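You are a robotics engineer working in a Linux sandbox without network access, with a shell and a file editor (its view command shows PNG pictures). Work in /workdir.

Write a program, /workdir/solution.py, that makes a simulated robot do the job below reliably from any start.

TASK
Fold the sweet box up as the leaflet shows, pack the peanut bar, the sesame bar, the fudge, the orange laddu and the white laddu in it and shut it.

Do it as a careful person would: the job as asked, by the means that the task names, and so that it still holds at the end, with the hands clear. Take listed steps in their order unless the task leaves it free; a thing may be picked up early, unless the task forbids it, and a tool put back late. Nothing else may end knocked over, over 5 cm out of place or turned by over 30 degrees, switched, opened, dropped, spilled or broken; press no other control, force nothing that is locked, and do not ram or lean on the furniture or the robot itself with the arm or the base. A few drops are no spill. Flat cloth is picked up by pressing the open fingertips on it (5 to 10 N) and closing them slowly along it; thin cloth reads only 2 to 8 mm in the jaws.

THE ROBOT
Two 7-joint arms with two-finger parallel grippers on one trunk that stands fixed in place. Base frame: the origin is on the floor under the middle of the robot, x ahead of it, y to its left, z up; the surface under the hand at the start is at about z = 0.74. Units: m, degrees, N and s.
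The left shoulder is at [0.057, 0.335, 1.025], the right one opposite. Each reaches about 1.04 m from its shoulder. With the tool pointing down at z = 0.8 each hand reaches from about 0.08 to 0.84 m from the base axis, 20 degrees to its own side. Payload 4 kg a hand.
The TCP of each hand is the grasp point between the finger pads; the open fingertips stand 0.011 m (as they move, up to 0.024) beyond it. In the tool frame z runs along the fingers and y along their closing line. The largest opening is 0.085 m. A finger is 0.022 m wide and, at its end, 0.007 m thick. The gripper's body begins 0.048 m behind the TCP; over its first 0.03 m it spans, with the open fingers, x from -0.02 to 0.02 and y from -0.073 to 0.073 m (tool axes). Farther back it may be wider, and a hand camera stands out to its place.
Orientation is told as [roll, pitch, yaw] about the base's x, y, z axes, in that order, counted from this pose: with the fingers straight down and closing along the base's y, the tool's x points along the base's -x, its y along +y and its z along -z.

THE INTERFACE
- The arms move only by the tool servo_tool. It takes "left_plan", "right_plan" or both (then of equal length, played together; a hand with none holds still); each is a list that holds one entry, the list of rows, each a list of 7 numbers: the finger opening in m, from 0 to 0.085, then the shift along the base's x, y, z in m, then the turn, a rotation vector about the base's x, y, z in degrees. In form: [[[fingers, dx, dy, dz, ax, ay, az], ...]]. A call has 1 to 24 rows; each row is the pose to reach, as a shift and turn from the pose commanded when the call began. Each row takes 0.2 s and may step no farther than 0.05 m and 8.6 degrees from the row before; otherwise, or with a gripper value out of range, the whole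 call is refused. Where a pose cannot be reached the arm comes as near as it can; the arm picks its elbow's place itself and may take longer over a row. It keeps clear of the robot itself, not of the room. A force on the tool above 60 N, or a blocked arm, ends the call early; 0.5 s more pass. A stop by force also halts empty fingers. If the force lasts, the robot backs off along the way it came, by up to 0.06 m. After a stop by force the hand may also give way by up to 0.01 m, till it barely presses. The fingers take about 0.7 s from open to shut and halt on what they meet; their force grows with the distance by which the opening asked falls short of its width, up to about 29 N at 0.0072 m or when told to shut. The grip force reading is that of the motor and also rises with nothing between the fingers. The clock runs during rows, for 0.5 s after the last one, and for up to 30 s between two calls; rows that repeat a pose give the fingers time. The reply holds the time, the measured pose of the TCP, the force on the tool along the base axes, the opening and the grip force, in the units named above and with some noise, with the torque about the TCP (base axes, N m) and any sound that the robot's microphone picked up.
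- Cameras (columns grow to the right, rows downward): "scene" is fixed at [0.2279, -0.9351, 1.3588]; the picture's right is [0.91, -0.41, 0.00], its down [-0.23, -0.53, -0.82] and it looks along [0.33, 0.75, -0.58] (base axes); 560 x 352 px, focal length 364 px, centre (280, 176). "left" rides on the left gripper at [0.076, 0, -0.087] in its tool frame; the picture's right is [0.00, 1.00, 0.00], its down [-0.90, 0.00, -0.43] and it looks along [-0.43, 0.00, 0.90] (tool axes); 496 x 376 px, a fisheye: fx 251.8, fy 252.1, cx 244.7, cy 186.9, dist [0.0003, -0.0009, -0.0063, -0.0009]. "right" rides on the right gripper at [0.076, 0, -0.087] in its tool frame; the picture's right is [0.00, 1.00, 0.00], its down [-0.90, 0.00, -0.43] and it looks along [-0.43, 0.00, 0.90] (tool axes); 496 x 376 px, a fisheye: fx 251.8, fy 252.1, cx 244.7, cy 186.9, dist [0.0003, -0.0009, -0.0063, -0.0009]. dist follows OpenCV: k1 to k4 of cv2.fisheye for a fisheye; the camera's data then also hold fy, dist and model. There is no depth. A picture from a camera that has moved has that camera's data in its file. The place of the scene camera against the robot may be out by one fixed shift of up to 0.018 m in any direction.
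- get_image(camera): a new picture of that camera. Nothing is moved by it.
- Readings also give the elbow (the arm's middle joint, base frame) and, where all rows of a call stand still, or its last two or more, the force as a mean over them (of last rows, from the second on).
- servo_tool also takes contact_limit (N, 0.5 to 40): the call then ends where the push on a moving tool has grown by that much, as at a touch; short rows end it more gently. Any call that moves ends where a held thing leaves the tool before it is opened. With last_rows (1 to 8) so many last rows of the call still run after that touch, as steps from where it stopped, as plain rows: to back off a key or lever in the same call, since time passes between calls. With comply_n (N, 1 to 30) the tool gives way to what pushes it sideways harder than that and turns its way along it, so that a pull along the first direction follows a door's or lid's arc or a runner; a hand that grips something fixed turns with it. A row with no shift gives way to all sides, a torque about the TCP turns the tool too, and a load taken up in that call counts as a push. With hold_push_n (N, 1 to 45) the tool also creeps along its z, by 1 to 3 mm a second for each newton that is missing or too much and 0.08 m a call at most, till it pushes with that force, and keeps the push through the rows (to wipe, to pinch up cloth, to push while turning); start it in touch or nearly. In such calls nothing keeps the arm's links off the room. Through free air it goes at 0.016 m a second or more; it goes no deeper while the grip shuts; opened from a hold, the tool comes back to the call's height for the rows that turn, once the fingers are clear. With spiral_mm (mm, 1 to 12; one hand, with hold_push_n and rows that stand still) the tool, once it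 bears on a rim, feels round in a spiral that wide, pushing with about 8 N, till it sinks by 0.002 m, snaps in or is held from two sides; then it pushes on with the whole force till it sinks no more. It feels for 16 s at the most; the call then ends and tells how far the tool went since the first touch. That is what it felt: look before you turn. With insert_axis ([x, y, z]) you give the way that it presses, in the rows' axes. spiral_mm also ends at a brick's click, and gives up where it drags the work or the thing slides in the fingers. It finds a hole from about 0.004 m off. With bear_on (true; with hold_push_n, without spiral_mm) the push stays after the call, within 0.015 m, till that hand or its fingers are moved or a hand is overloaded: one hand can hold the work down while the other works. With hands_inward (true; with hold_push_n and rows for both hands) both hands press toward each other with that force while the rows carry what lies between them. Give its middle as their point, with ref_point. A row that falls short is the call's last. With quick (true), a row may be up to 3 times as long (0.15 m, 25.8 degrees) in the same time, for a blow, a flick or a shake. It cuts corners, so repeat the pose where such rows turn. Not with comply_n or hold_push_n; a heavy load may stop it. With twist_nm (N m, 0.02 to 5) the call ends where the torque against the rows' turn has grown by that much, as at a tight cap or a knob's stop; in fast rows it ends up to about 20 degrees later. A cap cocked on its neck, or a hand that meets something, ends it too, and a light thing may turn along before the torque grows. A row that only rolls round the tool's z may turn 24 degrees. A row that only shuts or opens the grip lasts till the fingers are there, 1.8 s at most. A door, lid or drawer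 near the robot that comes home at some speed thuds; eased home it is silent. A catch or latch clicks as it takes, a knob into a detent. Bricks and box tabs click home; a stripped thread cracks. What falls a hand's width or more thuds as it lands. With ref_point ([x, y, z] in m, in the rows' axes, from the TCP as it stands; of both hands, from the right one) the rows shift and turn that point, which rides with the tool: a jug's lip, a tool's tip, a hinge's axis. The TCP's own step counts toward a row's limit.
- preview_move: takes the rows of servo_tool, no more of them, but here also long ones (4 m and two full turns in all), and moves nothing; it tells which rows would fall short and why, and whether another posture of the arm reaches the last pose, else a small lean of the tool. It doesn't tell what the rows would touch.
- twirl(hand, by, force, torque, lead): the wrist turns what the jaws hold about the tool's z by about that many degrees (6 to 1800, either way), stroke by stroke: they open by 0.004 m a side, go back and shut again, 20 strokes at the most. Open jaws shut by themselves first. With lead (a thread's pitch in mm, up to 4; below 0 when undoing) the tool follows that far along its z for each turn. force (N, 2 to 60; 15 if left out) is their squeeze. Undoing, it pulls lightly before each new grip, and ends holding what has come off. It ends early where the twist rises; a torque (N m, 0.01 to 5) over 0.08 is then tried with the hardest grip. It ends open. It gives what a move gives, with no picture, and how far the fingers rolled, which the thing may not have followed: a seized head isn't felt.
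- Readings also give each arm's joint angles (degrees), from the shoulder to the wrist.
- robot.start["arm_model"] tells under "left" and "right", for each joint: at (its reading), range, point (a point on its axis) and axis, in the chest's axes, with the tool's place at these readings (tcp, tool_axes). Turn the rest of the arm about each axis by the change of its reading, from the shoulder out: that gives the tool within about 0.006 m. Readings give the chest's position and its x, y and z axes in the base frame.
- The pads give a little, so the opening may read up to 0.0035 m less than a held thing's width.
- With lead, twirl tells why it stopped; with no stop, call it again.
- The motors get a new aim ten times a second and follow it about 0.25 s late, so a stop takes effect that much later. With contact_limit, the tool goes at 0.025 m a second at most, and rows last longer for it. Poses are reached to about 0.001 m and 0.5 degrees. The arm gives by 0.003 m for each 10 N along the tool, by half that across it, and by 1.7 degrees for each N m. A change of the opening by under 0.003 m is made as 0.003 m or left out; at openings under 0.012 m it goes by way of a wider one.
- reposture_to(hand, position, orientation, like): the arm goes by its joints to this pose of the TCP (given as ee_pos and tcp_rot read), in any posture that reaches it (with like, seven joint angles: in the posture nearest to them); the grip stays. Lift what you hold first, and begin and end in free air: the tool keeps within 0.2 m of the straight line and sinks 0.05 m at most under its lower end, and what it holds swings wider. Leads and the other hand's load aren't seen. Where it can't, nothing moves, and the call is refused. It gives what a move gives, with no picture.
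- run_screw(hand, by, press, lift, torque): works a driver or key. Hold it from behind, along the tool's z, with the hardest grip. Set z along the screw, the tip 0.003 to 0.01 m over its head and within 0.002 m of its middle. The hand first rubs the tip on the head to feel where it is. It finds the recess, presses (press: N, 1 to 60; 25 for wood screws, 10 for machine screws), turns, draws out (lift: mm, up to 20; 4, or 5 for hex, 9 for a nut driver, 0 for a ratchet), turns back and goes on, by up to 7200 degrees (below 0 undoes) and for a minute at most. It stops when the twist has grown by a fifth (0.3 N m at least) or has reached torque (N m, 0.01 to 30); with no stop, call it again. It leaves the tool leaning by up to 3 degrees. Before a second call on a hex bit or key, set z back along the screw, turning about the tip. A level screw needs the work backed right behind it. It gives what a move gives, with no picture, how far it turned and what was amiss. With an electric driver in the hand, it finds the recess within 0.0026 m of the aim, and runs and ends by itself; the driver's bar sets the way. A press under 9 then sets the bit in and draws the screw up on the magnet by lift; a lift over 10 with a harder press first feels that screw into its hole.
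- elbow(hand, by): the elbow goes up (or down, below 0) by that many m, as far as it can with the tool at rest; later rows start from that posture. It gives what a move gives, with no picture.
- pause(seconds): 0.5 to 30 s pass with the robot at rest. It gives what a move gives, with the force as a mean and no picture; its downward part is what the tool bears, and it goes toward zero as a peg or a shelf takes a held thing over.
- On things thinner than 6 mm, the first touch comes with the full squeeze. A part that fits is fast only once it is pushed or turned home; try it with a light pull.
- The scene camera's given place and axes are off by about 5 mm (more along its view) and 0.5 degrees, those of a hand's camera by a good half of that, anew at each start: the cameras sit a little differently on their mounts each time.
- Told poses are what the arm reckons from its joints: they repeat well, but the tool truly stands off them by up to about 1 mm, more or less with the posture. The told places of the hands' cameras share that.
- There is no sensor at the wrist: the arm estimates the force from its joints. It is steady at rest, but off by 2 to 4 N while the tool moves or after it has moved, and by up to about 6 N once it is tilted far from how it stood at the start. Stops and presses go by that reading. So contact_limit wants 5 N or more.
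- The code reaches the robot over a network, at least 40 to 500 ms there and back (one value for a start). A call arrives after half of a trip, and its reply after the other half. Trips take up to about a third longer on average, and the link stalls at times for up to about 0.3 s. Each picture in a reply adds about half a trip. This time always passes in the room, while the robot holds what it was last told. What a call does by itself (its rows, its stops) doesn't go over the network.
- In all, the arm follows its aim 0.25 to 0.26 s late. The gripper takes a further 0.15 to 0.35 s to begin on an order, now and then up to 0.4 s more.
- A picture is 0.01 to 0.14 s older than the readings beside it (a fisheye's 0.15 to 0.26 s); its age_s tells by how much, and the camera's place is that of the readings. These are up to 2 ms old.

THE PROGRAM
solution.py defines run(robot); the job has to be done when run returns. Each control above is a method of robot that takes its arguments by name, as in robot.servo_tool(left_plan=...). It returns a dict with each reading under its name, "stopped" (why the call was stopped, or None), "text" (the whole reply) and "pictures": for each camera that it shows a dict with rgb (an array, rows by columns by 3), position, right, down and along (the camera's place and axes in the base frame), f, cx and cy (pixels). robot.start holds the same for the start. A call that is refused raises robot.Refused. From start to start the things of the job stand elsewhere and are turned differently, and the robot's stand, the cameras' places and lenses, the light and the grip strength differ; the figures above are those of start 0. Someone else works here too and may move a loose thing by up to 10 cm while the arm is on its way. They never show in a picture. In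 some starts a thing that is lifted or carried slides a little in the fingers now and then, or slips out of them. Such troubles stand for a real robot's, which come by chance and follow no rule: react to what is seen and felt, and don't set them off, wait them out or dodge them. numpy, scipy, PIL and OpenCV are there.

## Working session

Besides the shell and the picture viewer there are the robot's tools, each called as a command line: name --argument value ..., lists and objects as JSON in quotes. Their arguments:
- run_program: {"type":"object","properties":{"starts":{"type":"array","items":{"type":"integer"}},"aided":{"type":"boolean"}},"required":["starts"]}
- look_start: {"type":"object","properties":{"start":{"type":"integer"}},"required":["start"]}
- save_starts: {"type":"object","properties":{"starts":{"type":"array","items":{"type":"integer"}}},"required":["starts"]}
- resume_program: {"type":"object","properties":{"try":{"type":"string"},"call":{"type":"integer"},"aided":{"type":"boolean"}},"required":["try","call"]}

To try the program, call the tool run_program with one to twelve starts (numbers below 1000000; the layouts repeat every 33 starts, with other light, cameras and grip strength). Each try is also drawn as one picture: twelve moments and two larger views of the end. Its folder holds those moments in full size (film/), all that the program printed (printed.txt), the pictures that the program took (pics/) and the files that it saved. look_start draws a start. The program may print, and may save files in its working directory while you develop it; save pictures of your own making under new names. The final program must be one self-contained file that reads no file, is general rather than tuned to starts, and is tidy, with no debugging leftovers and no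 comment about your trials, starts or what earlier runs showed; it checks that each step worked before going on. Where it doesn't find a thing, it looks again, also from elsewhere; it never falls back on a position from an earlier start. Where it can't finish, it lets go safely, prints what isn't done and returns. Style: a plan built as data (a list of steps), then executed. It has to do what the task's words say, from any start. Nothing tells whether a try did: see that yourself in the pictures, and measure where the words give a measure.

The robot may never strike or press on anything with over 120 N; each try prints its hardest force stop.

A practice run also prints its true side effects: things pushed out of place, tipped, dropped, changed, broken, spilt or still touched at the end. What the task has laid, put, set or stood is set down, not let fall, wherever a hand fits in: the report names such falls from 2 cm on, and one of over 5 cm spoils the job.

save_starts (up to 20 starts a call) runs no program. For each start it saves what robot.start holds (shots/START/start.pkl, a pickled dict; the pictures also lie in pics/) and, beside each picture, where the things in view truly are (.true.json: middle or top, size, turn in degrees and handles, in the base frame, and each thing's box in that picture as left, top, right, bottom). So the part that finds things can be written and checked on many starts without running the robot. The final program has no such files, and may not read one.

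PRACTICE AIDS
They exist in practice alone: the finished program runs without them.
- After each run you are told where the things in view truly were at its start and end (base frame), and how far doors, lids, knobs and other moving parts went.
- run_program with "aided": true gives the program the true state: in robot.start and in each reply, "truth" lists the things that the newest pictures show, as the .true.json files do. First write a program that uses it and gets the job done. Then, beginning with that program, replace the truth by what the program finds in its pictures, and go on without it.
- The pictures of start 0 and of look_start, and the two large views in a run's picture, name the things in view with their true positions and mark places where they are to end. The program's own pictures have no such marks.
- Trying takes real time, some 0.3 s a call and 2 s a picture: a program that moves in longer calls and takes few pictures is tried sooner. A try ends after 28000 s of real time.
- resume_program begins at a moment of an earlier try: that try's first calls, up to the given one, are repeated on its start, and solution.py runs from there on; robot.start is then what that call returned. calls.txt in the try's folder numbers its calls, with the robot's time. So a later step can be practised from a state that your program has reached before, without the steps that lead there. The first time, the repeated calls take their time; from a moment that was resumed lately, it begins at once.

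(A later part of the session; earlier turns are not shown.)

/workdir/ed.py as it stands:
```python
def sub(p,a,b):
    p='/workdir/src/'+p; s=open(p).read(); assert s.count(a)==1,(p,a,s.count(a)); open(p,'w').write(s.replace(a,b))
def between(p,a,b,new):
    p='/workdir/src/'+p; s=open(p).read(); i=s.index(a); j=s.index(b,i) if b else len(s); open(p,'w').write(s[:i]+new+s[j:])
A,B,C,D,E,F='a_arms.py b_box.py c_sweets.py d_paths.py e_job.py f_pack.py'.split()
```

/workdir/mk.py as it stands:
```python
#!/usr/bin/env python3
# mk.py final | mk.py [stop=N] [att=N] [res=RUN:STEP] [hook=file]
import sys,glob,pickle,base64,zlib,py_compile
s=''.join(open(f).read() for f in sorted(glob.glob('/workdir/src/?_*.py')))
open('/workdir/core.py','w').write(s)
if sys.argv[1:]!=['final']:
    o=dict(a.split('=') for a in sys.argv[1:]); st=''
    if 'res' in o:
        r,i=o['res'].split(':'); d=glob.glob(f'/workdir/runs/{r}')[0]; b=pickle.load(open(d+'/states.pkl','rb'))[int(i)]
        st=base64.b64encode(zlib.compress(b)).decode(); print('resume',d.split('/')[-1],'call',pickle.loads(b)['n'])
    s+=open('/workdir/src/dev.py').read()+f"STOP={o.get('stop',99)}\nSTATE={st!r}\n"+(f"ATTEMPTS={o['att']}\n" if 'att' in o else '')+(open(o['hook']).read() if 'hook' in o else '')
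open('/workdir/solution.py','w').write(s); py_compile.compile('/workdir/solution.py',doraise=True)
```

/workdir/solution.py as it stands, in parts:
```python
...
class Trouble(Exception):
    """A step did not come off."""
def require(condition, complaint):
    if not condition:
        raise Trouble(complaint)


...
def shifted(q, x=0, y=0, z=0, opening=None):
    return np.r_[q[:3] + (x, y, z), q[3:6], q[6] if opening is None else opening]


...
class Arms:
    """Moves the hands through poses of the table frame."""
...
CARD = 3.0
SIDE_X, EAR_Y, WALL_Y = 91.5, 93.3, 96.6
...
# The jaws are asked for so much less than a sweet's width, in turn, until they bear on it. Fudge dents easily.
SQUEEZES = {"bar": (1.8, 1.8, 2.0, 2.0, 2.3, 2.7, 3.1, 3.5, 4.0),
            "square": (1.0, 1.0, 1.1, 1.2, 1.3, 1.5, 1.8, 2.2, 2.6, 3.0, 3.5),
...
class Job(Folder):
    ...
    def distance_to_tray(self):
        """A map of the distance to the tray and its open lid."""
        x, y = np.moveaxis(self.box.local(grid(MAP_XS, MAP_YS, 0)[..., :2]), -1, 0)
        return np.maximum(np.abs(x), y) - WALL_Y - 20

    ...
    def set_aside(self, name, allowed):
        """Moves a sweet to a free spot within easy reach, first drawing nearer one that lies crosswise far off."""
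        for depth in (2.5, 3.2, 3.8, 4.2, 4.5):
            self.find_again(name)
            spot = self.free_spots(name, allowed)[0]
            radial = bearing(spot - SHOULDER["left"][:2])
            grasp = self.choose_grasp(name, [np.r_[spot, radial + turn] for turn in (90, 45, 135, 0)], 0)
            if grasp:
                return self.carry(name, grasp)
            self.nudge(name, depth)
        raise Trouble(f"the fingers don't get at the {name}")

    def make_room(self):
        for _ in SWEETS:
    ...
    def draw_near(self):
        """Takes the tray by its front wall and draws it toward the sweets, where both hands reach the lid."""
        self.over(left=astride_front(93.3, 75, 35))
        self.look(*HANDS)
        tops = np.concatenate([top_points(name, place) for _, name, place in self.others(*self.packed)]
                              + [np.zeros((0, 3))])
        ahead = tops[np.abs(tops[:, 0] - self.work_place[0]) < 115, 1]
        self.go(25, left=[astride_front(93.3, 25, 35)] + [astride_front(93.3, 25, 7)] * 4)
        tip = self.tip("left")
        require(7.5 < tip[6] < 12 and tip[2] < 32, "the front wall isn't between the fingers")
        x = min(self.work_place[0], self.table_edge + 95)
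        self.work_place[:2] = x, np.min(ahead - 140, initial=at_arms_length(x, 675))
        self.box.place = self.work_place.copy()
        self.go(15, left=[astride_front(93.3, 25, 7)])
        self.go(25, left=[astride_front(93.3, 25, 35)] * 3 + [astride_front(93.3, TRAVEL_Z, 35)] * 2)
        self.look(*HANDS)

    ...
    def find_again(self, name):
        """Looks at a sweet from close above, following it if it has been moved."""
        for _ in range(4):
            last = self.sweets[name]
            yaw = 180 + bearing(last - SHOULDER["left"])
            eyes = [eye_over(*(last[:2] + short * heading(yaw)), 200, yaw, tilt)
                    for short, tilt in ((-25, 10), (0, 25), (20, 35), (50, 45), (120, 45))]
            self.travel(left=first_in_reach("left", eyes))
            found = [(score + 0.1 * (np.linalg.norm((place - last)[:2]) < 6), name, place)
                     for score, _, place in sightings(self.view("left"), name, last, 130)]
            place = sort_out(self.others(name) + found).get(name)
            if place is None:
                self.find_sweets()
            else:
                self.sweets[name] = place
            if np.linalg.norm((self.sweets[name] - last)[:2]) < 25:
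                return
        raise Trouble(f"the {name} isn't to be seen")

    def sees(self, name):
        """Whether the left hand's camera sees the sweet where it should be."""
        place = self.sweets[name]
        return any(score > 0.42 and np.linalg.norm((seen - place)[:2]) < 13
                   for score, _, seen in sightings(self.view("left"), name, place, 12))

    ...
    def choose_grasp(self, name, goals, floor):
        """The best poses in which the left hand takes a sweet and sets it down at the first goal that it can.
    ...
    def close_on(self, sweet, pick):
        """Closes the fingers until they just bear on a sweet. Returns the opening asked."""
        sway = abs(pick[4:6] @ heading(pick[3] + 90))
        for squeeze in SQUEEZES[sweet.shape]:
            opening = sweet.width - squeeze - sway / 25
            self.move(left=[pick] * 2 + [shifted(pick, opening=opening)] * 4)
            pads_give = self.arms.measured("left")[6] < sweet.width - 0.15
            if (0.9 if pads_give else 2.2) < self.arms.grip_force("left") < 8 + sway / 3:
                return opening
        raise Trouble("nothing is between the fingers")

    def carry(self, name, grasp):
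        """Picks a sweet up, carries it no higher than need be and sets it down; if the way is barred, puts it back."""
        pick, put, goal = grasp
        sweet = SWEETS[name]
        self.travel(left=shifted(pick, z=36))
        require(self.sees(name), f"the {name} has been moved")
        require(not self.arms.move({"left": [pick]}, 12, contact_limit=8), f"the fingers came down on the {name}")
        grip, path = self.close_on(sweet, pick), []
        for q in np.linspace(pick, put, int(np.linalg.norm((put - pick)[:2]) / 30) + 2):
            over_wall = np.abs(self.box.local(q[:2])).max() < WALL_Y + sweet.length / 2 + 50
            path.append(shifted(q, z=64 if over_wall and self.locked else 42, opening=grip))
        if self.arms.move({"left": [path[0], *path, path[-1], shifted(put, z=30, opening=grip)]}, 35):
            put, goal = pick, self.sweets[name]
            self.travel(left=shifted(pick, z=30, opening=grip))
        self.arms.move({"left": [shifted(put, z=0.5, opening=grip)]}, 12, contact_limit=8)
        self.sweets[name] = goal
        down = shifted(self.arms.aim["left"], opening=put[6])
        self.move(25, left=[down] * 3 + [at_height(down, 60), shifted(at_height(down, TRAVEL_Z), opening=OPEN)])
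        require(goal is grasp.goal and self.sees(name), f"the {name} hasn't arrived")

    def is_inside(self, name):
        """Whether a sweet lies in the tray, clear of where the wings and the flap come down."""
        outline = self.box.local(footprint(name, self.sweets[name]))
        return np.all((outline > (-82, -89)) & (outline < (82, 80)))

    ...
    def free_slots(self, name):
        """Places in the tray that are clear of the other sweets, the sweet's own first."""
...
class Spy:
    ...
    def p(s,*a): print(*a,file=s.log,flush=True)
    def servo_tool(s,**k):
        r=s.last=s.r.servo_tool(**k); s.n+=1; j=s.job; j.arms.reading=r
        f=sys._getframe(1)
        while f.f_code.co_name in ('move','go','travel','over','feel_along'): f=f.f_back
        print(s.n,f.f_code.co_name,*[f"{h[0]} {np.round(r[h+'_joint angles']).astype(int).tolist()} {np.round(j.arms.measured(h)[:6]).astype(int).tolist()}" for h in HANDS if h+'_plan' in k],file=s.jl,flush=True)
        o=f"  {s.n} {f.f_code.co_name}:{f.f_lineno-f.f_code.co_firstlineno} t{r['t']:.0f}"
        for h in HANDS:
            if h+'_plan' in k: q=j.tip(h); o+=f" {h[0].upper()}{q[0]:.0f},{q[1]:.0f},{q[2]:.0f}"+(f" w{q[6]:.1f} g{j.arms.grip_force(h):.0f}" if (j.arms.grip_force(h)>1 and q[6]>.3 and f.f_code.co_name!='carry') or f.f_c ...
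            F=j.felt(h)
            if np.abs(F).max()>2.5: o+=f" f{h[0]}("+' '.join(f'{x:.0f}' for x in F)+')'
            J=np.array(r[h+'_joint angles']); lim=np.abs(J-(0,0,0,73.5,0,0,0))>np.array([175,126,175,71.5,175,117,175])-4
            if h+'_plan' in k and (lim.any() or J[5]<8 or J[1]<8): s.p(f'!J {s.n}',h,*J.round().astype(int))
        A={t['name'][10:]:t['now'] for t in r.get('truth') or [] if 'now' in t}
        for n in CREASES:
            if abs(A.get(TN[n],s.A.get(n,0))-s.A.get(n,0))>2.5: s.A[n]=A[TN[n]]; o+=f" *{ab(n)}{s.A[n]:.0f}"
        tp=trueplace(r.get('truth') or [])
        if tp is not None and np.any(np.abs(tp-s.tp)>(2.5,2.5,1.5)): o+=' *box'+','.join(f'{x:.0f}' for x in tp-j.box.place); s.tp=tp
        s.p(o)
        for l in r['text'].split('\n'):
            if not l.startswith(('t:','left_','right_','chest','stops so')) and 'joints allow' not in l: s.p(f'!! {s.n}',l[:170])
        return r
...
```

```bash
cd /workdir && python3 - <<'E'
from ed import *
sub(C,'"bar": (1.8, 1.8, 2.0, 2.0, 2.3, 2.7, 3.1, 3.5, 4.0)','"bar": (1.3, 1.3, 1.4, 1.6, 1.9, 2.3, 2.7, 3.1, 3.5, 4.0)')
sub(F,'''        ahead = tops[np.abs(tops[:, 0] - self.work_place[0]) < 115, 1]
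''','''        ahead = tops[(np.abs(tops[:, 0] - self.work_place[0]) < 115) & (tops[:, 1] > self.box.place[1] + WALL_Y), 1]
''')
sub(F,'z=64 if over_wall','z=70 if over_wall')
sub(F,'''        require(goal is grasp.goal and self.sees(name), f"the {name} hasn't arrived")
''','''        if not self.sees(name):
            self.find_again(name)
        require(np.linalg.norm((self.sweets[name] - grasp.goal)[:2]) < 13, f"the {name} hasn't arrived")
''')
sub(F,'''        last = self.sweets[name]
        self.find_again(name)
        if not self.is_inside(name) or np.linalg.norm((self.sweets[name] - last)[:2]) > 8:
            grasp = self.choose_grasp(name, itertools.islice(self.free_slots(name), 9), CARD)
            if not grasp and not self.is_inside(name):
                self.set_aside(name, self.distance_to_tray())
                self.find_again(name)
                grasp = self.choose_grasp(name, self.free_slots(name), CARD)
                require(grasp, f"the fingers don't get at the {name}")
            if grasp:
                self.carry(name, grasp)
''','''        self.find_again(name)
        grasp = self.choose_grasp(name, itertools.islice(self.free_slots(name), 9), CARD)
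        if not grasp and not self.is_inside(name):
            self.set_aside(name, self.distance_to_tray())
            self.find_again(name)
            grasp = self.choose_grasp(name, self.free_slots(name), CARD)
            require(grasp, f"the fingers don't get at the {name}")
        if grasp:
            self.carry(name, grasp)
''')
E
cat > h8.py <<'E'
_move=Arms.move; _done=set()
def _faulty(a,paths,step=42,**o):
    f=sys._getframe(1)
    if f.f_code.co_name=='carry' and step==35:
        name=f.f_locals['name']; job=f.f_locals['self']; key=(name,job.locked)
        if key not in _done:
            _done.add(key); seed=int(abs(job.robot.start['left_ee_pos'][0])*1e4)
            share=(0,0.3,0,0.9,0.15)[(seed+len(_done))%5]; P=paths['left']; k=1+int(share*(len(P)-3))
            job.robot.p('XX staged drop',name,share,k,len(P))
            paths={'left':P[:k]+[shifted(P[k-1],opening=P[0][6]+8)]*3+P[k:]}
    return _move(a,paths,step,**o)
Arms.move=_faulty
E
./mk.py hook=h8.py && sed -i "s/'over','feel_along'): f=f.f_back/'over','feel_along','_faulty'): f=f.f_back/" solution.py && awk 'length>120' core.py | wc -l
```

```text
0
```

run_program --starts '[1001,1010,996,991]' --aided true

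```text
start 1001: the program ran to its end; ended at 897 s after 535 calls; force stops 0; side effects: wj gram was dropped, not set down; orange laddu was let fall 7 cm into its place; picture: runs/083_start1001/film.png
truly, at the start (base frame, m): sweet box middle [0.61, -0.193, 0.741], turned 147.0 degrees; peanut bar middle [0.835, 0.095, 0.75], turned 15.0 degrees; sweet box inside top [0.609, -0.194, 0.743], turned 147.0 degrees; sesame bar middle [0.545, 0.177, 0.75], turned -168.0 degrees; fudge middle [0.545, 0.054, 0.751], turned -153.0 degrees; orange laddu middle [0.63, 0.093, 0.756], turned -47.0 degrees; white laddu middle [0.724, 0.192, 0.756], turned 73.0 degrees; sweet box right side middle [0.512, -0.129, 0.741], turned to 0.0 degrees (shut 90.0, open 0.0); sweet box right back ear middle [0.446, -0.231, 0.741], turned to 0.0 degrees (shut 90.0, open 0.0); sweet box back wall middle [0.544, -0.295, 0.741], turned to -0.0 degrees (shut 90.0, open 0.0); sweet box right front ear middle [0.579, -0.026, 0.741], turned to -0.0 degrees (shut 90.0, open 0.0); sweet box front wall middle [0.677, -0.09, 0.741], turned to -0.0 degrees (shut 90.0, open 0.0); sweet box right lid wing middle [0.388, -0.338, 0.741], turned to 0.0 degrees (shut 90.0, open 0.0); sweet box wall top middle [0.693, -0.066, 0.741], turned to -0.0 degrees (shut 90.0, open 0.0); sweet box left side middle [0.709, -0.257, 0.741], turned to 0.0 degrees (shut 90.0, open 0.0); sweet box lid middle [0.48, -0.393, 0.741], turned to 0.0 degrees (shut 90.0, open 0.0)
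truly, at the end (base frame, m): sweet box inside top [0.502, -0.154, 0.743], turned -177.0 degrees; sweet box wall top middle [0.498, -0.059, 0.793], turned to 89.9 degrees (shut 90.0, open 0.0); sweet box front wall middle [0.498, -0.056, 0.767], turned to 89.4 degrees (shut 90.0, open 0.0); sweet box inner wall middle [0.498, -0.063, 0.767], turned to 89.3 degrees (shut 90.0, open 0.0); sweet box lid flap middle [0.498, -0.067, 0.769], turned to 86.5 degrees (shut 90.0, open 0.0); sweet box back wall middle [0.507, -0.25, 0.767], turned to 87.6 degrees (shut 90.0, open 0.0); sweet box lid middle [0.503, -0.159, 0.791], turned to 93.3 degrees (shut 90.0, open 0.0); sweet box right lid wing middle [0.415, -0.16, 0.771], turned to 89.5 degrees (shut 90.0, open 0.0); sweet box right side middle [0.411, -0.157, 0.767], turned to 89.4 degrees (shut 90.0, open 0.0); sweet box left lid wing middle [0.59, -0.152, 0.771], turned to 88.8 degrees (shut 90.0, open 0.0); sweet box left side middle [0.594, -0.148, 0.767], turned to 89.4 degrees (shut 90.0, open 0.0)
truly, parts that move: sweet box right side turns from 90 (shut) to 0 (open) degrees: 0 at the start, 0 to 161.4 on the way, 89.4 at the end; sweet box right back ear turns from 90 (shut) to 0 (open) degrees: 0 at the start, -78.9 to 172 on the way, 89.5 at the end; sweet box back wall turns from 90 (shut) to 0 (open) degrees: -0 at the start, -0.6 to 90.5 on the way, 87.6 at the end; sweet box right front ear turns from 90 (shut) to 0 (open) degrees: -0 at the start, -78.9 to 133 on the way, 89.6 at the end; sweet box front wall turns from 90 (shut) to 0 (open) degrees: -0 at the start, -0 to 91.4 on the way, 89.4 at the end; sweet box right lid wing turns from 90 (shut) to 0 (open) degrees: 0 at the start, 0 to 167.3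 on the way, 89.5 at the end; sweet box wall top turns from 90 (shut) to 0 (open) degrees: -0 at the start, -0 to 92.3 on the way, 89.9 at the end; sweet box left side turns from 90 (shut) to 0 (open) degrees: 0 at the start, 0 to 160.6 on the way, 89.4 at the end

start 1010: the program ran to its end; ended at 1026 s after 622 calls; force stops 0; side effects: none; picture: runs/083_start1010/film.png
truly, at the start (base frame, m): sweet box middle [0.599, -0.271, 0.741], turned 170.0 degrees; peanut bar middle [0.577, 0.024, 0.75], turned -92.0 degrees; sweet box inside top [0.598, -0.273, 0.743], turned 170.0 degrees; sesame bar middle [0.807, -0.012, 0.75], turned 16.0 degrees; fudge middle [0.459, 0.102, 0.751], turned 53.0 degrees; orange laddu middle [0.705, -0.027, 0.756], turned 117.0 degrees; white laddu middle [0.427, -0.076, 0.756], turned 117.0 degrees; sweet box right back ear middle [0.462, -0.37, 0.741], turned to 0.0 degrees (shut 90.0, open 0.0); sweet box back wall middle [0.577, -0.391, 0.741], turned to -0.0 degrees (shut 90.0, open 0.0); sweet box right side middle [0.483, -0.25, 0.741], turned to 0.0 degrees (shut 90.0, open 0.0); sweet box right lid wing middle [0.449, -0.49, 0.741], turned to 0.0 degrees (shut 90.0, open 0.0); sweet box lid middle [0.555, -0.506, 0.741], turned to 0.0 degrees (shut 90.0, open 0.0); sweet box left back ear middle [0.692, -0.412, 0.741], turned to 0.0 degrees (shut 90.0, open 0.0); sweet box left side middle [0.714, -0.292, 0.741], turned to 0.0 degrees (shut 90.0, open 0.0); sweet box right front ear middle [0.506, -0.129, 0.741], turned to -0.0 degrees (shut 90.0, open 0.0); sweet box left lid wing middle [0.66, -0.529, 0.741], turned to 0.0 degrees (shut 90.0, open 0.0)
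truly, at the end (base frame, m): sweet box inside top [0.468, -0.208, 0.743], turned 180.0 degrees; sweet box wall top middle [0.468, -0.113, 0.793], turned to 88.4 degrees (shut 90.0, open 0.0); sweet box front wall middle [0.468, -0.11, 0.767], turned to 89.4 degrees (shut 90.0, open 0.0); sweet box inner wall middle [0.468, -0.117, 0.768], turned to 90.7 degrees (shut 90.0, open 0.0); sweet box lid flap middle [0.468, -0.121, 0.769], turned to 87.3 degrees (shut 90.0, open 0.0); sweet box back wall middle [0.468, -0.304, 0.767], turned to 88.2 degrees (shut 90.0, open 0.0); sweet box lid middle [0.468, -0.213, 0.791], turned to 92.5 degrees (shut 90.0, open 0.0); sweet box right lid wing middle [0.383, -0.21, 0.771], turned to 95.0 degrees (shut 90.0, open 0.0); sweet box right side middle [0.376, -0.206, 0.767], turned to 89.4 degrees (shut 90.0, open 0.0); sweet box left lid wing middle [0.555, -0.21, 0.771], turned to 89.4 degrees (shut 90.0, open 0.0); sweet box left side middle [0.56, -0.207, 0.767], turned to 89.3 degrees (shut 90.0, open 0.0); leaflet middle [0.864, -0.384, 0.873], turned -92.0 degrees
truly, parts that move: sweet box right back ear turns from 90 (shut) to 0 (open) degrees: 0 at the start, -78.9 to 172 on the way, 89.5 at the end; sweet box back wall turns from 90 (shut) to 0 (open) degrees: -0 at the start, -0.9 to 90.5 on the way, 88.2 at the end; sweet box right side turns from 90 (shut) to 0 (open) degrees: 0 at the start, 0 to 161.7 on the way, 89.4 at the end; sweet box right lid wing turns from 90 (shut) to 0 (open) degrees: 0 at the start, 0 to 172 on the way, 95 at the end; sweet box lid turns from 90 (shut) to 0 (open) degrees: 0 at the start, -1.3 to 92.5 on the way, 92.5 at the end; sweet box left back ear turns from 90 (shut) to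 0 (open) degrees: 0 at the start, -78.5 to 172 on the way, 89.5 at the end; sweet box left side turns from 90 (shut) to 0 (open) degrees: 0 at the start, 0 to 161.2 on the way, 89.3 at the end; sweet box right front ear turns from 90 (shut) to 0 (open) degrees: -0 at the start, -78.9 to 133.3 on the way, 89.6 at the end

start 996: the program ran to its end; ended at 982 s after 644 calls; force stops 0; side effects: wj puffed was dropped, not set down; white laddu was let fall 7 cm into its place; picture: runs/083_start996/film.png
truly, at the start (base frame, m): sweet box middle [0.632, -0.28, 0.741], turned 166.0 degrees; peanut bar middle [0.779, 0.12, 0.75], turned -14.0 degrees; sweet box inside top [0.632, -0.281, 0.743], turned 166.0 degrees; sesame bar middle [0.544, 0.156, 0.75], turned 136.0 degrees; fudge middle [0.58, -0.016, 0.751], turned -50.0 degrees; orange laddu middle [0.454, -0.078, 0.756], turned -30.0 degrees; white laddu middle [0.71, 0.001, 0.756], turned -29.0 degrees; sweet box right side middle [0.518, -0.252, 0.741], turned to 0.0 degrees (shut 90.0, open 0.0); sweet box right back ear middle [0.489, -0.37, 0.741], turned to 0.0 degrees (shut 90.0, open 0.0); sweet box back wall middle [0.603, -0.398, 0.741], turned to -0.0 degrees (shut 90.0, open 0.0); sweet box right front ear middle [0.548, -0.133, 0.741], turned to -0.0 degrees (shut 90.0, open 0.0); sweet box front wall middle [0.661, -0.161, 0.741], turned to -0.0 degrees (shut 90.0, open 0.0); sweet box left side middle [0.746, -0.308, 0.741], turned to 0.0 degrees (shut 90.0, open 0.0); sweet box right lid wing middle [0.47, -0.49, 0.741], turned to 0.0 degrees (shut 90.0, open 0.0); sweet box left back ear middle [0.717, -0.426, 0.741], turned to 0.0 degrees (shut 90.0, open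 0.0); sweet box wall top middle [0.668, -0.133, 0.741], turned to -0.0 degrees (shut 90.0, open 0.0)
truly, at the end (base frame, m): sweet box middle [0.498, -0.159, 0.741], turned 172.0 degrees; peanut bar middle [0.516, -0.197, 0.753], turned 172.0 degrees; sweet box inside top [0.498, -0.16, 0.743], turned 172.0 degrees; sesame bar middle [0.46, -0.194, 0.753], turned 166.0 degrees; fudge middle [0.497, -0.11, 0.754], turned -95.0 degrees; orange laddu middle [0.43, -0.15, 0.759], turned -54.0 degrees; white laddu middle [0.576, -0.113, 0.762], turned -52.0 degrees; sweet box lid flap middle [0.456, -0.473, 0.858], turned to 43.9 degrees (shut 90.0, open 0.0); sweet box left lid wing middle [0.555, -0.39, 0.82], turned to 88.6 degrees (shut 90.0, open 0.0); sweet box lid middle [0.468, -0.383, 0.8], turned to -0.2 degrees (shut 90.0, open 0.0); sweet box wall top middle [0.51, -0.066, 0.793], turned to 86.9 degrees (shut 90.0, open 0.0); sweet box right lid wing middle [0.382, -0.366, 0.82], turned to 89.6 degrees (shut 90.0, open 0.0); sweet box front wall middle [0.511, -0.063, 0.767], turned to 89.4 degrees (shut 90.0, open 0.0); sweet box inner wall middle [0.51, -0.07, 0.768], turned to 92.2 degrees (shut 90.0, open 0.0); sweet box left back ear middle [0.548, -0.26, 0.767], turned to 88.3 degrees (shut 90.0, open 0.0); sweet box back wall middle [0.482, -0.277, 0.752], turned to 24.5 degrees (shut 90.0, open 0.0)
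truly, parts that move: sweet box right side turns from 90 (shut) to 0 (open) degrees: 0 at the start, 0 to 161.6 on the way, 89.2 at the end; sweet box right back ear turns from 90 (shut) to 0 (open) degrees: 0 at the start, -78.9 to 172 on the way, 88.2 at the end; sweet box back wall turns from 90 (shut) to 0 (open) degrees: -0 at the start, -0.7 to 90.2 on the way, 24.5 at the end; sweet box right front ear turns from 90 (shut) to 0 (open) degrees: -0 at the start, -78.9 to 133.8 on the way, 89.6 at the end; sweet box front wall turns from 90 (shut) to 0 (open) degrees: -0 at the start, -0 to 92 on the way, 89.4 at the end; sweet box left side turns from 90 (shut) to 0 (open) degrees: 0 at the start, 0 to 160.6 on the way, 89.7 at the end; sweet box right lid wing turns from 90 (shut) to 0 (open) degrees: 0 at the start, 0 to 168.4 on the way, 89.6 at the end; sweet box left back ear turns from 90 (shut) to 0 (open) degrees: 0 at the start, -75.8 to 172 on the way, 88.3 at the end

start 991: the program ran to its end; ended at 816 s after 484 calls; force stops 0; side effects: wj puffed was dropped, not set down; white laddu was let fall 7 cm into its place; picture: runs/083_start991/film.png
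truly, at the start (base frame, m): sweet box middle [0.596, -0.326, 0.741], turned 172.0 degrees; peanut bar middle [0.62, 0.061, 0.75], turned 104.0 degrees; sweet box inside top [0.596, -0.328, 0.743], turned 172.0 degrees; sesame bar middle [0.528, 0.067, 0.75], turned -9.0 degrees; fudge middle [0.634, 0.146, 0.751], turned 8.0 degrees; orange laddu middle [0.517, 0.189, 0.756], turned -37.0 degrees; white laddu middle [0.756, 0.044, 0.756], turned -58.0 degrees; sweet box right front ear middle [0.496, -0.189, 0.741], turned to -0.0 degrees (shut 90.0, open 0.0); sweet box right side middle [0.48, -0.31, 0.741], turned to 0.0 degrees (shut 90.0, open 0.0); sweet box front wall middle [0.612, -0.205, 0.741], turned to -0.0 degrees (shut 90.0, open 0.0); sweet box wall top middle [0.616, -0.177, 0.741], turned to -0.0 degrees (shut 90.0, open 0.0); sweet box inner wall middle [0.62, -0.148, 0.741], turned to 0.0 degrees (shut 90.0, open 0.0); sweet box right back ear middle [0.463, -0.431, 0.741], turned to 0.0 degrees (shut 90.0, open 0.0); sweet box back wall middle [0.579, -0.447, 0.741], turned to -0.0 degrees (shut 90.0, open 0.0); sweet box left front ear middle [0.728, -0.221, 0.741], turned to -0.0 degrees (shut 90.0, open 0.0); sweet box left side middle [0.712, -0.342, 0.741], turned to 0.0 degrees (shut 90.0, open 0.0)
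truly, at the end (base frame, m): sweet box inside top [0.516, -0.163, 0.743], turned 180.0 degrees; sweet box wall top middle [0.516, -0.068, 0.793], turned to 90.5 degrees (shut 90.0, open 0.0); sweet box front wall middle [0.516, -0.065, 0.767], turned to 89.4 degrees (shut 90.0, open 0.0); sweet box inner wall middle [0.516, -0.072, 0.767], turned to 88.7 degrees (shut 90.0, open 0.0); sweet box lid flap middle [0.516, -0.076, 0.768], turned to 86.3 degrees (shut 90.0, open 0.0); sweet box back wall middle [0.516, -0.259, 0.767], turned to 87.6 degrees (shut 90.0, open 0.0); sweet box lid middle [0.516, -0.169, 0.791], turned to 93.4 degrees (shut 90.0, open 0.0); sweet box right lid wing middle [0.429, -0.165, 0.771], turned to 89.9 degrees (shut 90.0, open 0.0); sweet box right side middle [0.424, -0.161, 0.767], turned to 89.4 degrees (shut 90.0, open 0.0); sweet box left lid wing middle [0.604, -0.166, 0.771], turned to 89.2 degrees (shut 90.0, open 0.0); sweet box left side middle [0.608, -0.162, 0.767], turned to 89.4 degrees (shut 90.0, open 0.0); leaflet middle [0.905, -0.363, 0.873], turned -88.0 degrees
truly, parts that move: sweet box right front ear turns from 90 (shut) to 0 (open) degrees: -0 at the start, -78.9 to 135.3 on the way, 89.6 at the end; sweet box right side turns from 90 (shut) to 0 (open) degrees: 0 at the start, 0 to 161.4 on the way, 89.4 at the end; sweet box front wall turns from 90 (shut) to 0 (open) degrees: -0 at the start, -0 to 92.2 on the way, 89.4 at the end; sweet box wall top turns from 90 (shut) to 0 (open) degrees: -0 at the start, -0 to 93 on the way, 90.5 at the end; sweet box inner wall turns from 90 (shut) to 0 (open) degrees: 0 at the start, 0 to 120.6 on the way, 88.7 at the end; sweet box right back ear turns from 90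 (shut) to 0 (open) degrees: 0 at the start, -78.9 to 172 on the way, 89.4 at the end; sweet box back wall turns from 90 (shut) to 0 (open) degrees: -0 at the start, -0.9 to 90.5 on the way, 87.6 at the end; sweet box left front ear turns from 90 (shut) to 0 (open) degrees: -0 at the start, -73.2 to 133.6 on the way, 89.6 at the end
```

```bash
cd /workdir && grep -E "^(XX|== DONE|!G)" runs/083*/log.txt | sed 's/runs.083_start//;s/.log.txt//' | cut -c1-150
```

```text
1001:XX staged drop peanut bar 0 1 12
1001:XX 294 pack the peanut bar: the peanut bar hasn't arrived
1001:XX staged drop sesame bar 0.3 5 17
1001:XX 348 pack the sesame bar: the sesame bar hasn't arrived
1001:XX staged drop fudge 0 1 10
1001:XX 403 pack the fudge: the fudge hasn't arrived
1001:XX staged drop orange laddu 0.9 10 13
1001:XX 436 pack the orange laddu: the orange laddu hasn't arrived
1001:XX 449 pack the orange laddu: the fingers came down on the orange laddu
1001:XX staged drop white laddu 0.15 2 16
1001:XX 492 pack the white laddu: the white laddu hasn't arrived
1001:== DONE t 897
1010:XX staged drop peanut bar 0.3 2 8
1010:XX 38 clear the work place: the peanut bar hasn't arrived
1010:XX staged drop white laddu 0 1 12
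1010:XX 73 clear the work place: the white laddu hasn't arrived
1010:XX 349 pack the peanut bar: the peanut bar has been moved
1010:XX staged drop peanut bar 0.9 15 19
1010:XX 382 pack the peanut bar: the peanut bar hasn't arrived
1010:XX staged drop sesame bar 0.15 1 9
1010:XX 448 pack the sesame bar: the sesame bar hasn't arrived
1010:XX staged drop fudge 0 1 13
1010:XX 499 pack the fudge: the fudge hasn't arrived
1010:XX staged drop orange laddu 0.3 4 15
1010:XX 539 pack the orange laddu: the orange laddu hasn't arrived
1010:XX staged drop white laddu 0 1 14
1010:XX 580 pack the white laddu: the white laddu hasn't arrived
1010:== DONE t 1025
991:XX staged drop peanut bar 0.9 7 10
991:XX 34 clear the work place: the peanut bar hasn't arrived
991:XX staged drop peanut bar 0.15 3 18
991:XX 307 pack the peanut bar: the peanut bar hasn't arrived
991:XX staged drop sesame bar 0 1 13
991:XX 346 pack the sesame bar: the sesame bar hasn't arrived
991:XX staged drop fudge 0.3 4 14
991:XX 389 pack the fudge: the fudge hasn't arrived
991:XX staged drop orange laddu 0 1 15
991:XX 428 pack the orange laddu: the orange laddu hasn't arrived
991:XX staged drop white laddu 0.9 10 13
991:== DONE t 815
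996:XX staged drop fudge 0 1 10
996:XX 35 clear the work place: the fudge hasn't arrived
996:XX staged drop orange laddu 0.9 7 10
996:XX 67 clear the work place: the orange laddu hasn't arrived
996:XX 276 crease the far wing: the far wing slipped off the finger
996:XX staged drop peanut bar 0.15 1 8
996:XX 379 pack the peanut bar: the peanut bar hasn't arrived
996:XX staged drop sesame bar 0 1 16
996:XX 442 pack the sesame bar: the sesame bar hasn't arrived
996:XX staged drop fudge 0.3 4 14
996:XX 486 pack the fudge: the fudge hasn't arrived
996:XX staged drop orange laddu 0 1 11
996:XX 527 pack the orange laddu: the orange laddu hasn't arrived
996:XX staged drop white laddu 0.9 8 11
996:XX 564 pack the white laddu: the white laddu hasn't arrived
996:XX 586 pack the white laddu: nothing is between the fingers
996:XX 608 pack the white laddu: nothing is between the fingers
996:XX 642 pack the white laddu: not found: white laddu
996:XX FAILED
```

```bash
cd /workdir; sed -n '/XX staged drop white/,$p' runs/083_start996/log.txt | grep -v -E "find_sweets|^ V" | cut -c1-130 | head -62; echo; sed -n '/XX staged drop orange/,/== 25/p' runs/083_start1001/log.txt | grep -v -E "find_sweets|^ V" | cut -c1-130
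```

```text
XX staged drop white laddu 0.9 8 11
  557 carry:11 t845 L57,37,43 fr(1 2 -3)
  558 carry:14 t846 L57,36,35
!! 558 stopped in row 2 (left hand): the force on the tool changed by as much as was asked; the commanded pose now lies on the row
  559 carry:17 t848 L57,37,90
 A560
  561 find_again:7 t851 L29,59,91 fr(1 3 -1)
 S562 white 0.84 e[-5, -2]
  563 find_again:7 t852 L38,85,90 fr(1 3 -1)
 S564 white 0.95 e[-5, -2]
XX 564 pack the white laddu: the white laddu hasn't arrived
  566 let_go:9 t855 L27,95,169 R0,-277,311
  567 find_box:5 t858 L-68,130,169 R-43,-170,174 fr(3 3 1)
  570 pack:2 t861 L-35,57,86 R-1,-277,230
  573 find_again:7 t864 L37,85,90
 S574 white 0.95 e[-5, -2]
  575 carry:4 t867 L63,64,46
 A576 0.85 [0. 3.]
  577 carry:6 t869 L63,64,10
  578 close_on:5 t871 L64,64,12 w43.5 g9 fl(3 0 1) *box-6,-1,1
  579 close_on:5 t873 L63,64,10 w43.5 g9
  580 close_on:5 t875 L63,64,11 w43.2 g9
  581 close_on:5 t877 L63,64,10 w43.2 g10
  582 close_on:5 t879 L63,64,11 w43.2 g13
  583 close_on:5 t882 L63,64,11 w43.2 g13
  584 close_on:5 t884 L64,65,11 w43.2 g16
  585 close_on:5 t886 L64,64,12 w43.2 g16
  586 close_on:5 t889 L63,65,11 w43.2 g19
XX 586 pack the white laddu: nothing is between the fingers
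  588 let_go:9 t892 L63,66,91 R-1,-277,311
  589 find_box:5 t896 L-68,131,169 R-42,-170,175
  592 pack:2 t899 L-35,57,86 R-0,-277,230 fr(1 4 -1)
  595 find_again:7 t901 L46,85,90 fr(1 3 -2)
 S596 white 0.85 e[-5, -2]
  597 carry:4 t905 L64,64,47 fr(2 3 -2)
 A598 0.86 [2. 3.]
  599 carry:6 t907 L64,64,10 fr(2 3 -2)
  600 close_on:5 t909 L66,64,12 w43.2 g8 fl(3 1 0) fr(2 3 -2) *box-6,-0,1
  601 close_on:5 t911 L65,64,10 w43.2 g8 fr(2 3 -2)
  602 close_on:5 t912 L65,64,11 w43.2 g8 fr(2 3 -2)
  603 close_on:5 t915 L65,64,11 w43.2 g10 fl(3 -1 1) fr(2 3 -2)
  604 close_on:5 t917 L64,64,10 w43.2 g12 fr(2 3 -2)
  605 close_on:5 t919 L64,64,11 w43.2 g12 fr(2 4 -2)
  606 close_on:5 t922 L64,64,11 w43.2 g16 fr(2 3 -2)
  607 close_on:5 t924 L65,64,12 w43.2 g16 fr(2 3 -2)
  608 close_on:5 t926 L65,64,12 w43.2 g18 fr(3 3 -2)
XX 608 pack the white laddu: nothing is between the fingers
  610 let_go:9 t929 L64,64,91 R-1,-277,311 fr(3 1 -1)
  611 find_box:5 t933 L-67,131,168 R-45,-170,174 fr(3 1 1)
  614 pack:2 t937 L-35,58,85 R-0,-277,230 fr(2 5 0)
  617 find_again:7 t939 L47,84,89 fr(3 2 1)
 S618 white 0.86 e[-6, -1]
  619 carry:4 t943 L64,62,46 fr(3 2 -0)
 A620 0.86 [2. 3.]
  621 carry:6 t945 L64,63,10 fr(3 2 -0)
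  622 close_on:5 t947 L65,63,13 w43.2 g8 fr(3 2 0) *box-6,-1,0
  623 carry:11 t951 L54,44,43 *box-12,1,-9
  624 carry:14 t952 L54,44,15 fr(3 1 -2)
  625 carry:17 t954 L54,44,91
 A626
  627 find_again:7 t959 L30,67,90
 S628

XX staged drop orange laddu 0.9 10 13
  431 carry:11 t726 L-53,43,43
  432 carry:14 t728 L-53,42,36
!! 432 stopped in row 2 (left hand): the force on the tool changed by as much as was asked; the commanded pose now lies on the row
  433 carry:17 t730 L-54,43,89
 A434 0.87 [-1. 16.]
  435 find_again:7 t733 L-77,68,90
 S436 orange 0.86 e[-2, -1]
XX 436 pack the orange laddu: the orange laddu hasn't arrived
  438 let_go:9 t737 L-87,79,167 R-1,-276,310
  439 find_box:5 t740 L-70,130,168 R-41,-170,174
  442 pack:2 t744 L-35,58,84 R-0,-276,230
  445 find_again:7 t747 L-77,82,90
 S446 orange 0.98 e[-2, -2]
  447 carry:4 t751 L-55,58,45
 A448 0.95 [4. 5.]
  449 carry:6 t753 L-54,57,24
!! 449 stopped in row 3 (left hand): the force on the tool changed by as much as was asked; the commanded pose now lies on the row
XX 449 pack the orange laddu: the fingers came down on the orange laddu
  451 let_go:9 t756 L-55,57,104 R-1,-277,310 *box-10,2,2
  452 find_box:5 t761 L-70,129,168 R-41,-171,173
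  455 pack:2 t764 L-35,56,84 R-1,-277,230
  458 find_again:7 t768 L-67,80,89
 S459 orange 0.88 e[-1, -2]
  460 carry:4 t770 L-54,57,45
 A461 0.90 [-1.  4.]
  462 carry:6 t773 L-53,57,12 fl(0 2 3)
  463 close_on:5 t775 L-54,57,10 w40.3 g0
  464 close_on:5 t777 L-54,57,10 w40.1 g1 *box-5,-1,1
  465 close_on:5 t779 L-54,57,9 w40.1 g1
  466 close_on:5 t781 L-54,57,9 w39.6 g2
  467 carry:11 t784 L-54,42,43
  468 carry:14 t786 L-54,43,12
  469 carry:17 t788 L-55,43,90
 A470 0.89 [-8. -1.]
== 25 pack the white laddu (call 470, t 788)
```

```bash
cd /workdir && sed -n '/== 17/,/== 18/p' runs/083_start996/log.txt | cut -c1-170; echo; sed -n '/== 17/,/== 18/p' runs/083_start991/log.txt | cut -c1-170; echo; for d in runs/079* runs/082* runs/083*; do echo $d $(sed -n '/== 17/,/== 18/p' $d/log.txt | grep '^ V' | grep -o 'fwi=[-0-9/]*' | tr '\n' ' '); done
```

```text
== 17 crease the far wing (call 255, t 385)
  256 prise:14 t389 L-88,-258,79 R101,-258,85 *box-4,3,-0
 V258 0.91 at [ 517.6 -158.3 2.6] err [ 0.9 -0.2 0.1]
  259 prise:16 t392 L-88,-258,19 w2.7 g27
  260 prise:20 t393 L-91,-259,10 w2.7 g27 R101,-258,85 fr(3 1 0) *nwi73 *box-3,2,0
  261 prise:21 t395 R82,-258,12 fr(3 2 -2)
  262 prise:23 t397 L-79,-258,18 w3.1 g27 fl(-1 1 -3) R67,-258,8 fr(2 3 3) *nwi81 *fwi3 *box8,3,0
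  263 prise:24 t399 L-88,-259,19 w3.1 g27 R98,-258,73 *box-1,2,0
  264 prise:27 t402 L-88,-259,80 R98,-258,73 *box-1,1,1
 V266 0.54 at [ 519.2 -158.6 0.8] err [-1.6 -1.5 0.2] fwi=16/1
 V266 0.52 at [ 519.2 -158.6 0.8] err [-1.5 -1.4 0.2] fwi=14/1
  267 hold:7 t405 L11,-180,18 R99,-258,72
  268 hold:8 t407 L12,-183,9 fl(-5 6 15) *box3,-1,-0
  269 hold:16 t408 L12,-183,9 fl(-2 2 18)
  270 hold:16 t408 L12,-183,9 fl(-1 1 18)
 V272 0.82 at [ 523.1 -159.6 0.7] err [0.8 0.3 0.2] fwi=11/1
  273 fold_up:12 t410 fl(-1 1 18) R100,-258,10
  274 fold_up:13 t413 fl(-4 4 20) R69,-257,21 fr(2 3 -1) *fwi0
 V276 0.76 at [ 523.1 -159.4 -0.4] err [ 0.7 -0.1 -0.1] fwi=0/0
XX 276 crease the far wing: the far wing slipped off the finger
  278 let_go:9 t417 L-14,-140,72 R75,-256,99 fr(2 3 -0) *box2,2,0
  279 find_box:5 t421 L-67,129,169 R-41,-170,173
 V281 0.93 at [ 524.8 -156.3 0.2] err [-0. 0.7 0.2]
 V281 0.93 at [ 524.8 -156.3 0.2] err [-0. 0.7 0.2]
  282 prise:14 t427 L-89,-258,79 R101,-258,84
 V284 0.93 at [ 525.4 -157.1 0.2] err [0.7 0. 0.1]
  285 prise:16 t429 L-89,-258,19 w2.7 g27
  286 prise:20 t431 L-93,-259,10 w2.7 g27 R100,-258,85 *box-2,-1,0
  287 prise:21 t433 fl(-2 4 2) R81,-258,11 fr(3 4 -1)
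  288 prise:23 t434 L-89,-259,18 w3.1 g27 fl(-10 1 -0) R71,-258,8 w84.7 g3 fr(8 2 1) *fwi62 *box1,-1,-0
  289 prise:24 t437 L-90,-258,19 w2.7 g27 R98,-258,72 *fwi28
  290 prise:27 t440 L-89,-258,80 R98,-257,71 *box2,-1,0
 V292 0.79 at [ 523.9 -157.6 0.1] err [0.2 0.2 0. ] nwi=78/79 fwi=26/28
  293 hold:7 t443 L11,-180,18 R98,-258,71
  294 hold:8 t444 L12,-183,9 fl(-4 6 14)
  295 hold:16 t445 L12,-183,9 fl(-2 3 19)
  296 hold:16 t446 L12,-183,9 fl(-2 3 19)
 V298 0.88 at [ 525.7 -159.4 0.1] err [1. 0.5 0.1]
  299 fold_up:12 t447 fl(-2 4 20) R91,-257,11
  300 fold_up:13 t450 fl(-3 3 20) R69,-258,20 w36.4 g2 fr(7 2 -3) *fwi87
 V302 0.74 at [ 526.4 -159.6 -0.5] err [0.6 0.5 0.1] fwi=89/88
  303 fold_up:18 t453 fl(-3 2 20) R39,-258,11 fr(0 1 6) *fwi162 *box0,-1,-1
  304 fold_up:25 t454 fl(-3 2 20) R38,-258,5 fr(2 2 8) *fwi172
  305 fold_up:27 t456 fl(-3 2 20) R76,-257,30 *fwi89
  306 fold_up:28 t457 fl(-3 2 20) R76,-258,75 fr(0 2 -4)
 V308 0.80 at [ 527.4 -160.5 -1.1] err [0.7 0.4 0.1]
== 18 crease the flap (call 308, t 457)

== 17 crease the far wing (call 205, t 338)
  206 prise:14 t342 L-89,-259,81 R101,-258,85 *box-4,3,-0
 V208 0.80 at [ 512.5 -164.8 2.7] err [0.1 0.1 0.1]
  209 prise:16 t345 L-89,-258,21 w2.7 g24 *nwi82
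  210 prise:20 t348 L-92,-259,10 w2.7 g24 R101,-258,85 *nwi87 *box-2,-0,-0
  211 prise:21 t349 fl(-4 -0 4) R82,-258,12 *nwi84
  212 prise:23 t351 L-89,-259,18 w3.2 g24 fl(-9 0 3) R70,-258,9 fr(7 -1 5) *nwi86 *fwi61
  213 prise:24 t353 L-89,-258,19 w2.7 g24 fl(-2 -1 4) R98,-258,73 *fwi28 *box1,-0,-0
  214 prise:27 t357 L-89,-258,79 R98,-258,72 *nwi82 *box1,0,0
 V216 0.62 at [ 519.4 -164.4 0.3] err [0.8 0.2 0.1] nwi=80/82 fwi=28/28
  217 hold:7 t360 L11,-180,18 fl(-3 -1 1) R98,-258,72
  218 hold:8 t362 L12,-183,10 fl(-7 4 18)
  219 hold:16 t363 L12,-183,10 fl(-2 0 20)
  220 hold:16 t364 L12,-183,10 fl(-2 0 21)
 V222 0.77 at [ 521.2 -166.8 0.4] err [0.7 0.3 0.2] nwi=77/82
  223 fold_up:12 t366 fl(-2 -0 21) R92,-258,11
  224 fold_up:13 t368 fl(-2 0 22) R69,-258,20 w36.7 g2 fr(3 -2 -2) *fwi87
 V226 0.71 at [ 521.3 -166.7 -0.2] err [ 1. 0.4 -0.2] nwi=77/82 fwi=87/87
  227 fold_up:18 t371 fl(-3 -1 21) R39,-258,11 fr(0 0 7) *fwi160 *box0,-1,-1
  228 fold_up:25 t372 fl(-3 -1 21) R39,-258,5 w37.2 g2 fr(0 1 9) *fwi172
  229 fold_up:27 t374 fl(-3 -1 21) R77,-258,30 *fwi90
  230 fold_up:28 t376 fl(-3 -0 21) R77,-258,75
 V232 0.67 at [ 522.8 -168. -1.1] err [1.1 0.1 0.1] nwi=77/82
== 18 crease the flap (call 232, t 376)

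runs/079_start1001 fwi=24/29 fwi=88/88
runs/079_start1006 fwi=27/30 fwi=88/88
runs/079_start1010 fwi=29/30 fwi=88/88
runs/079_start1015 fwi=29/31 fwi=89/89
runs/079_start1017 fwi=26/28 fwi=89/89
runs/079_start1018 fwi=25/27 fwi=89/88
runs/079_start993 fwi=23/28 fwi=87/88
runs/079_start998 fwi=28/28 fwi=89/89
runs/082_start1001 fwi=26/27 fwi=88/88
runs/082_start1010 fwi=27/28 fwi=86/86
runs/082_start1016 fwi=29/30 fwi=89/88
runs/082_start19 fwi=24/29 fwi=89/88
runs/082_start6 fwi=24/27 fwi=90/90
runs/082_start91 fwi=29/30 fwi=89/88
runs/083_start1001 fwi=27/28 fwi=86/86
runs/083_start1010 fwi=28/30 fwi=88/87
runs/083_start991 fwi=28/28 fwi=87/87
runs/083_start996 fwi=16/1 fwi=14/1 fwi=11/1 fwi=0/0 fwi=26/28 fwi=89/88
```

```bash
cd /workdir && python3 - <<'E'
from ed import *
sub(F,'raise Trouble("nothing is between the fingers")','raise Trouble("the fingers get no gentle hold")')
E
./mk.py final && cp solution.py tmp/solution_084.py && rm -rf tmp/src_084 && cp -r src tmp/src_084; wc -l solution.py; grep -n -i -E "truth|pickle|open\(|spy|TODO|debug|start [0-9]|run0|trial" solution.py; awk 'length>120' solution.py | wc -l; python3 -m pyflakes solution.py 2>&1 | head; grep -n "print(" solution.py
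```

```text
1728 solution.py
0
python3.13: No module named pyflakes
655:def footprint(name, place):
663:    rim = footprint(name, place)
1434:        radius = np.linalg.norm(footprint(name, np.zeros(3)), axis=1).max()
1645:        outline = self.box.local(footprint(name, self.sweets[name]))
1659:            if np.all(np.abs(footprint(name, slot) + (0, 4)) < (76, 79)) and apart.max(axis=1).min() > 5:
1717:            print(f"{step.what}: {trouble}")
1726:            print("Not done: " + "; ".join(rest.what for rest in PLAN[number:]))
1728:    print("The box is folded, packed and shut.")
```

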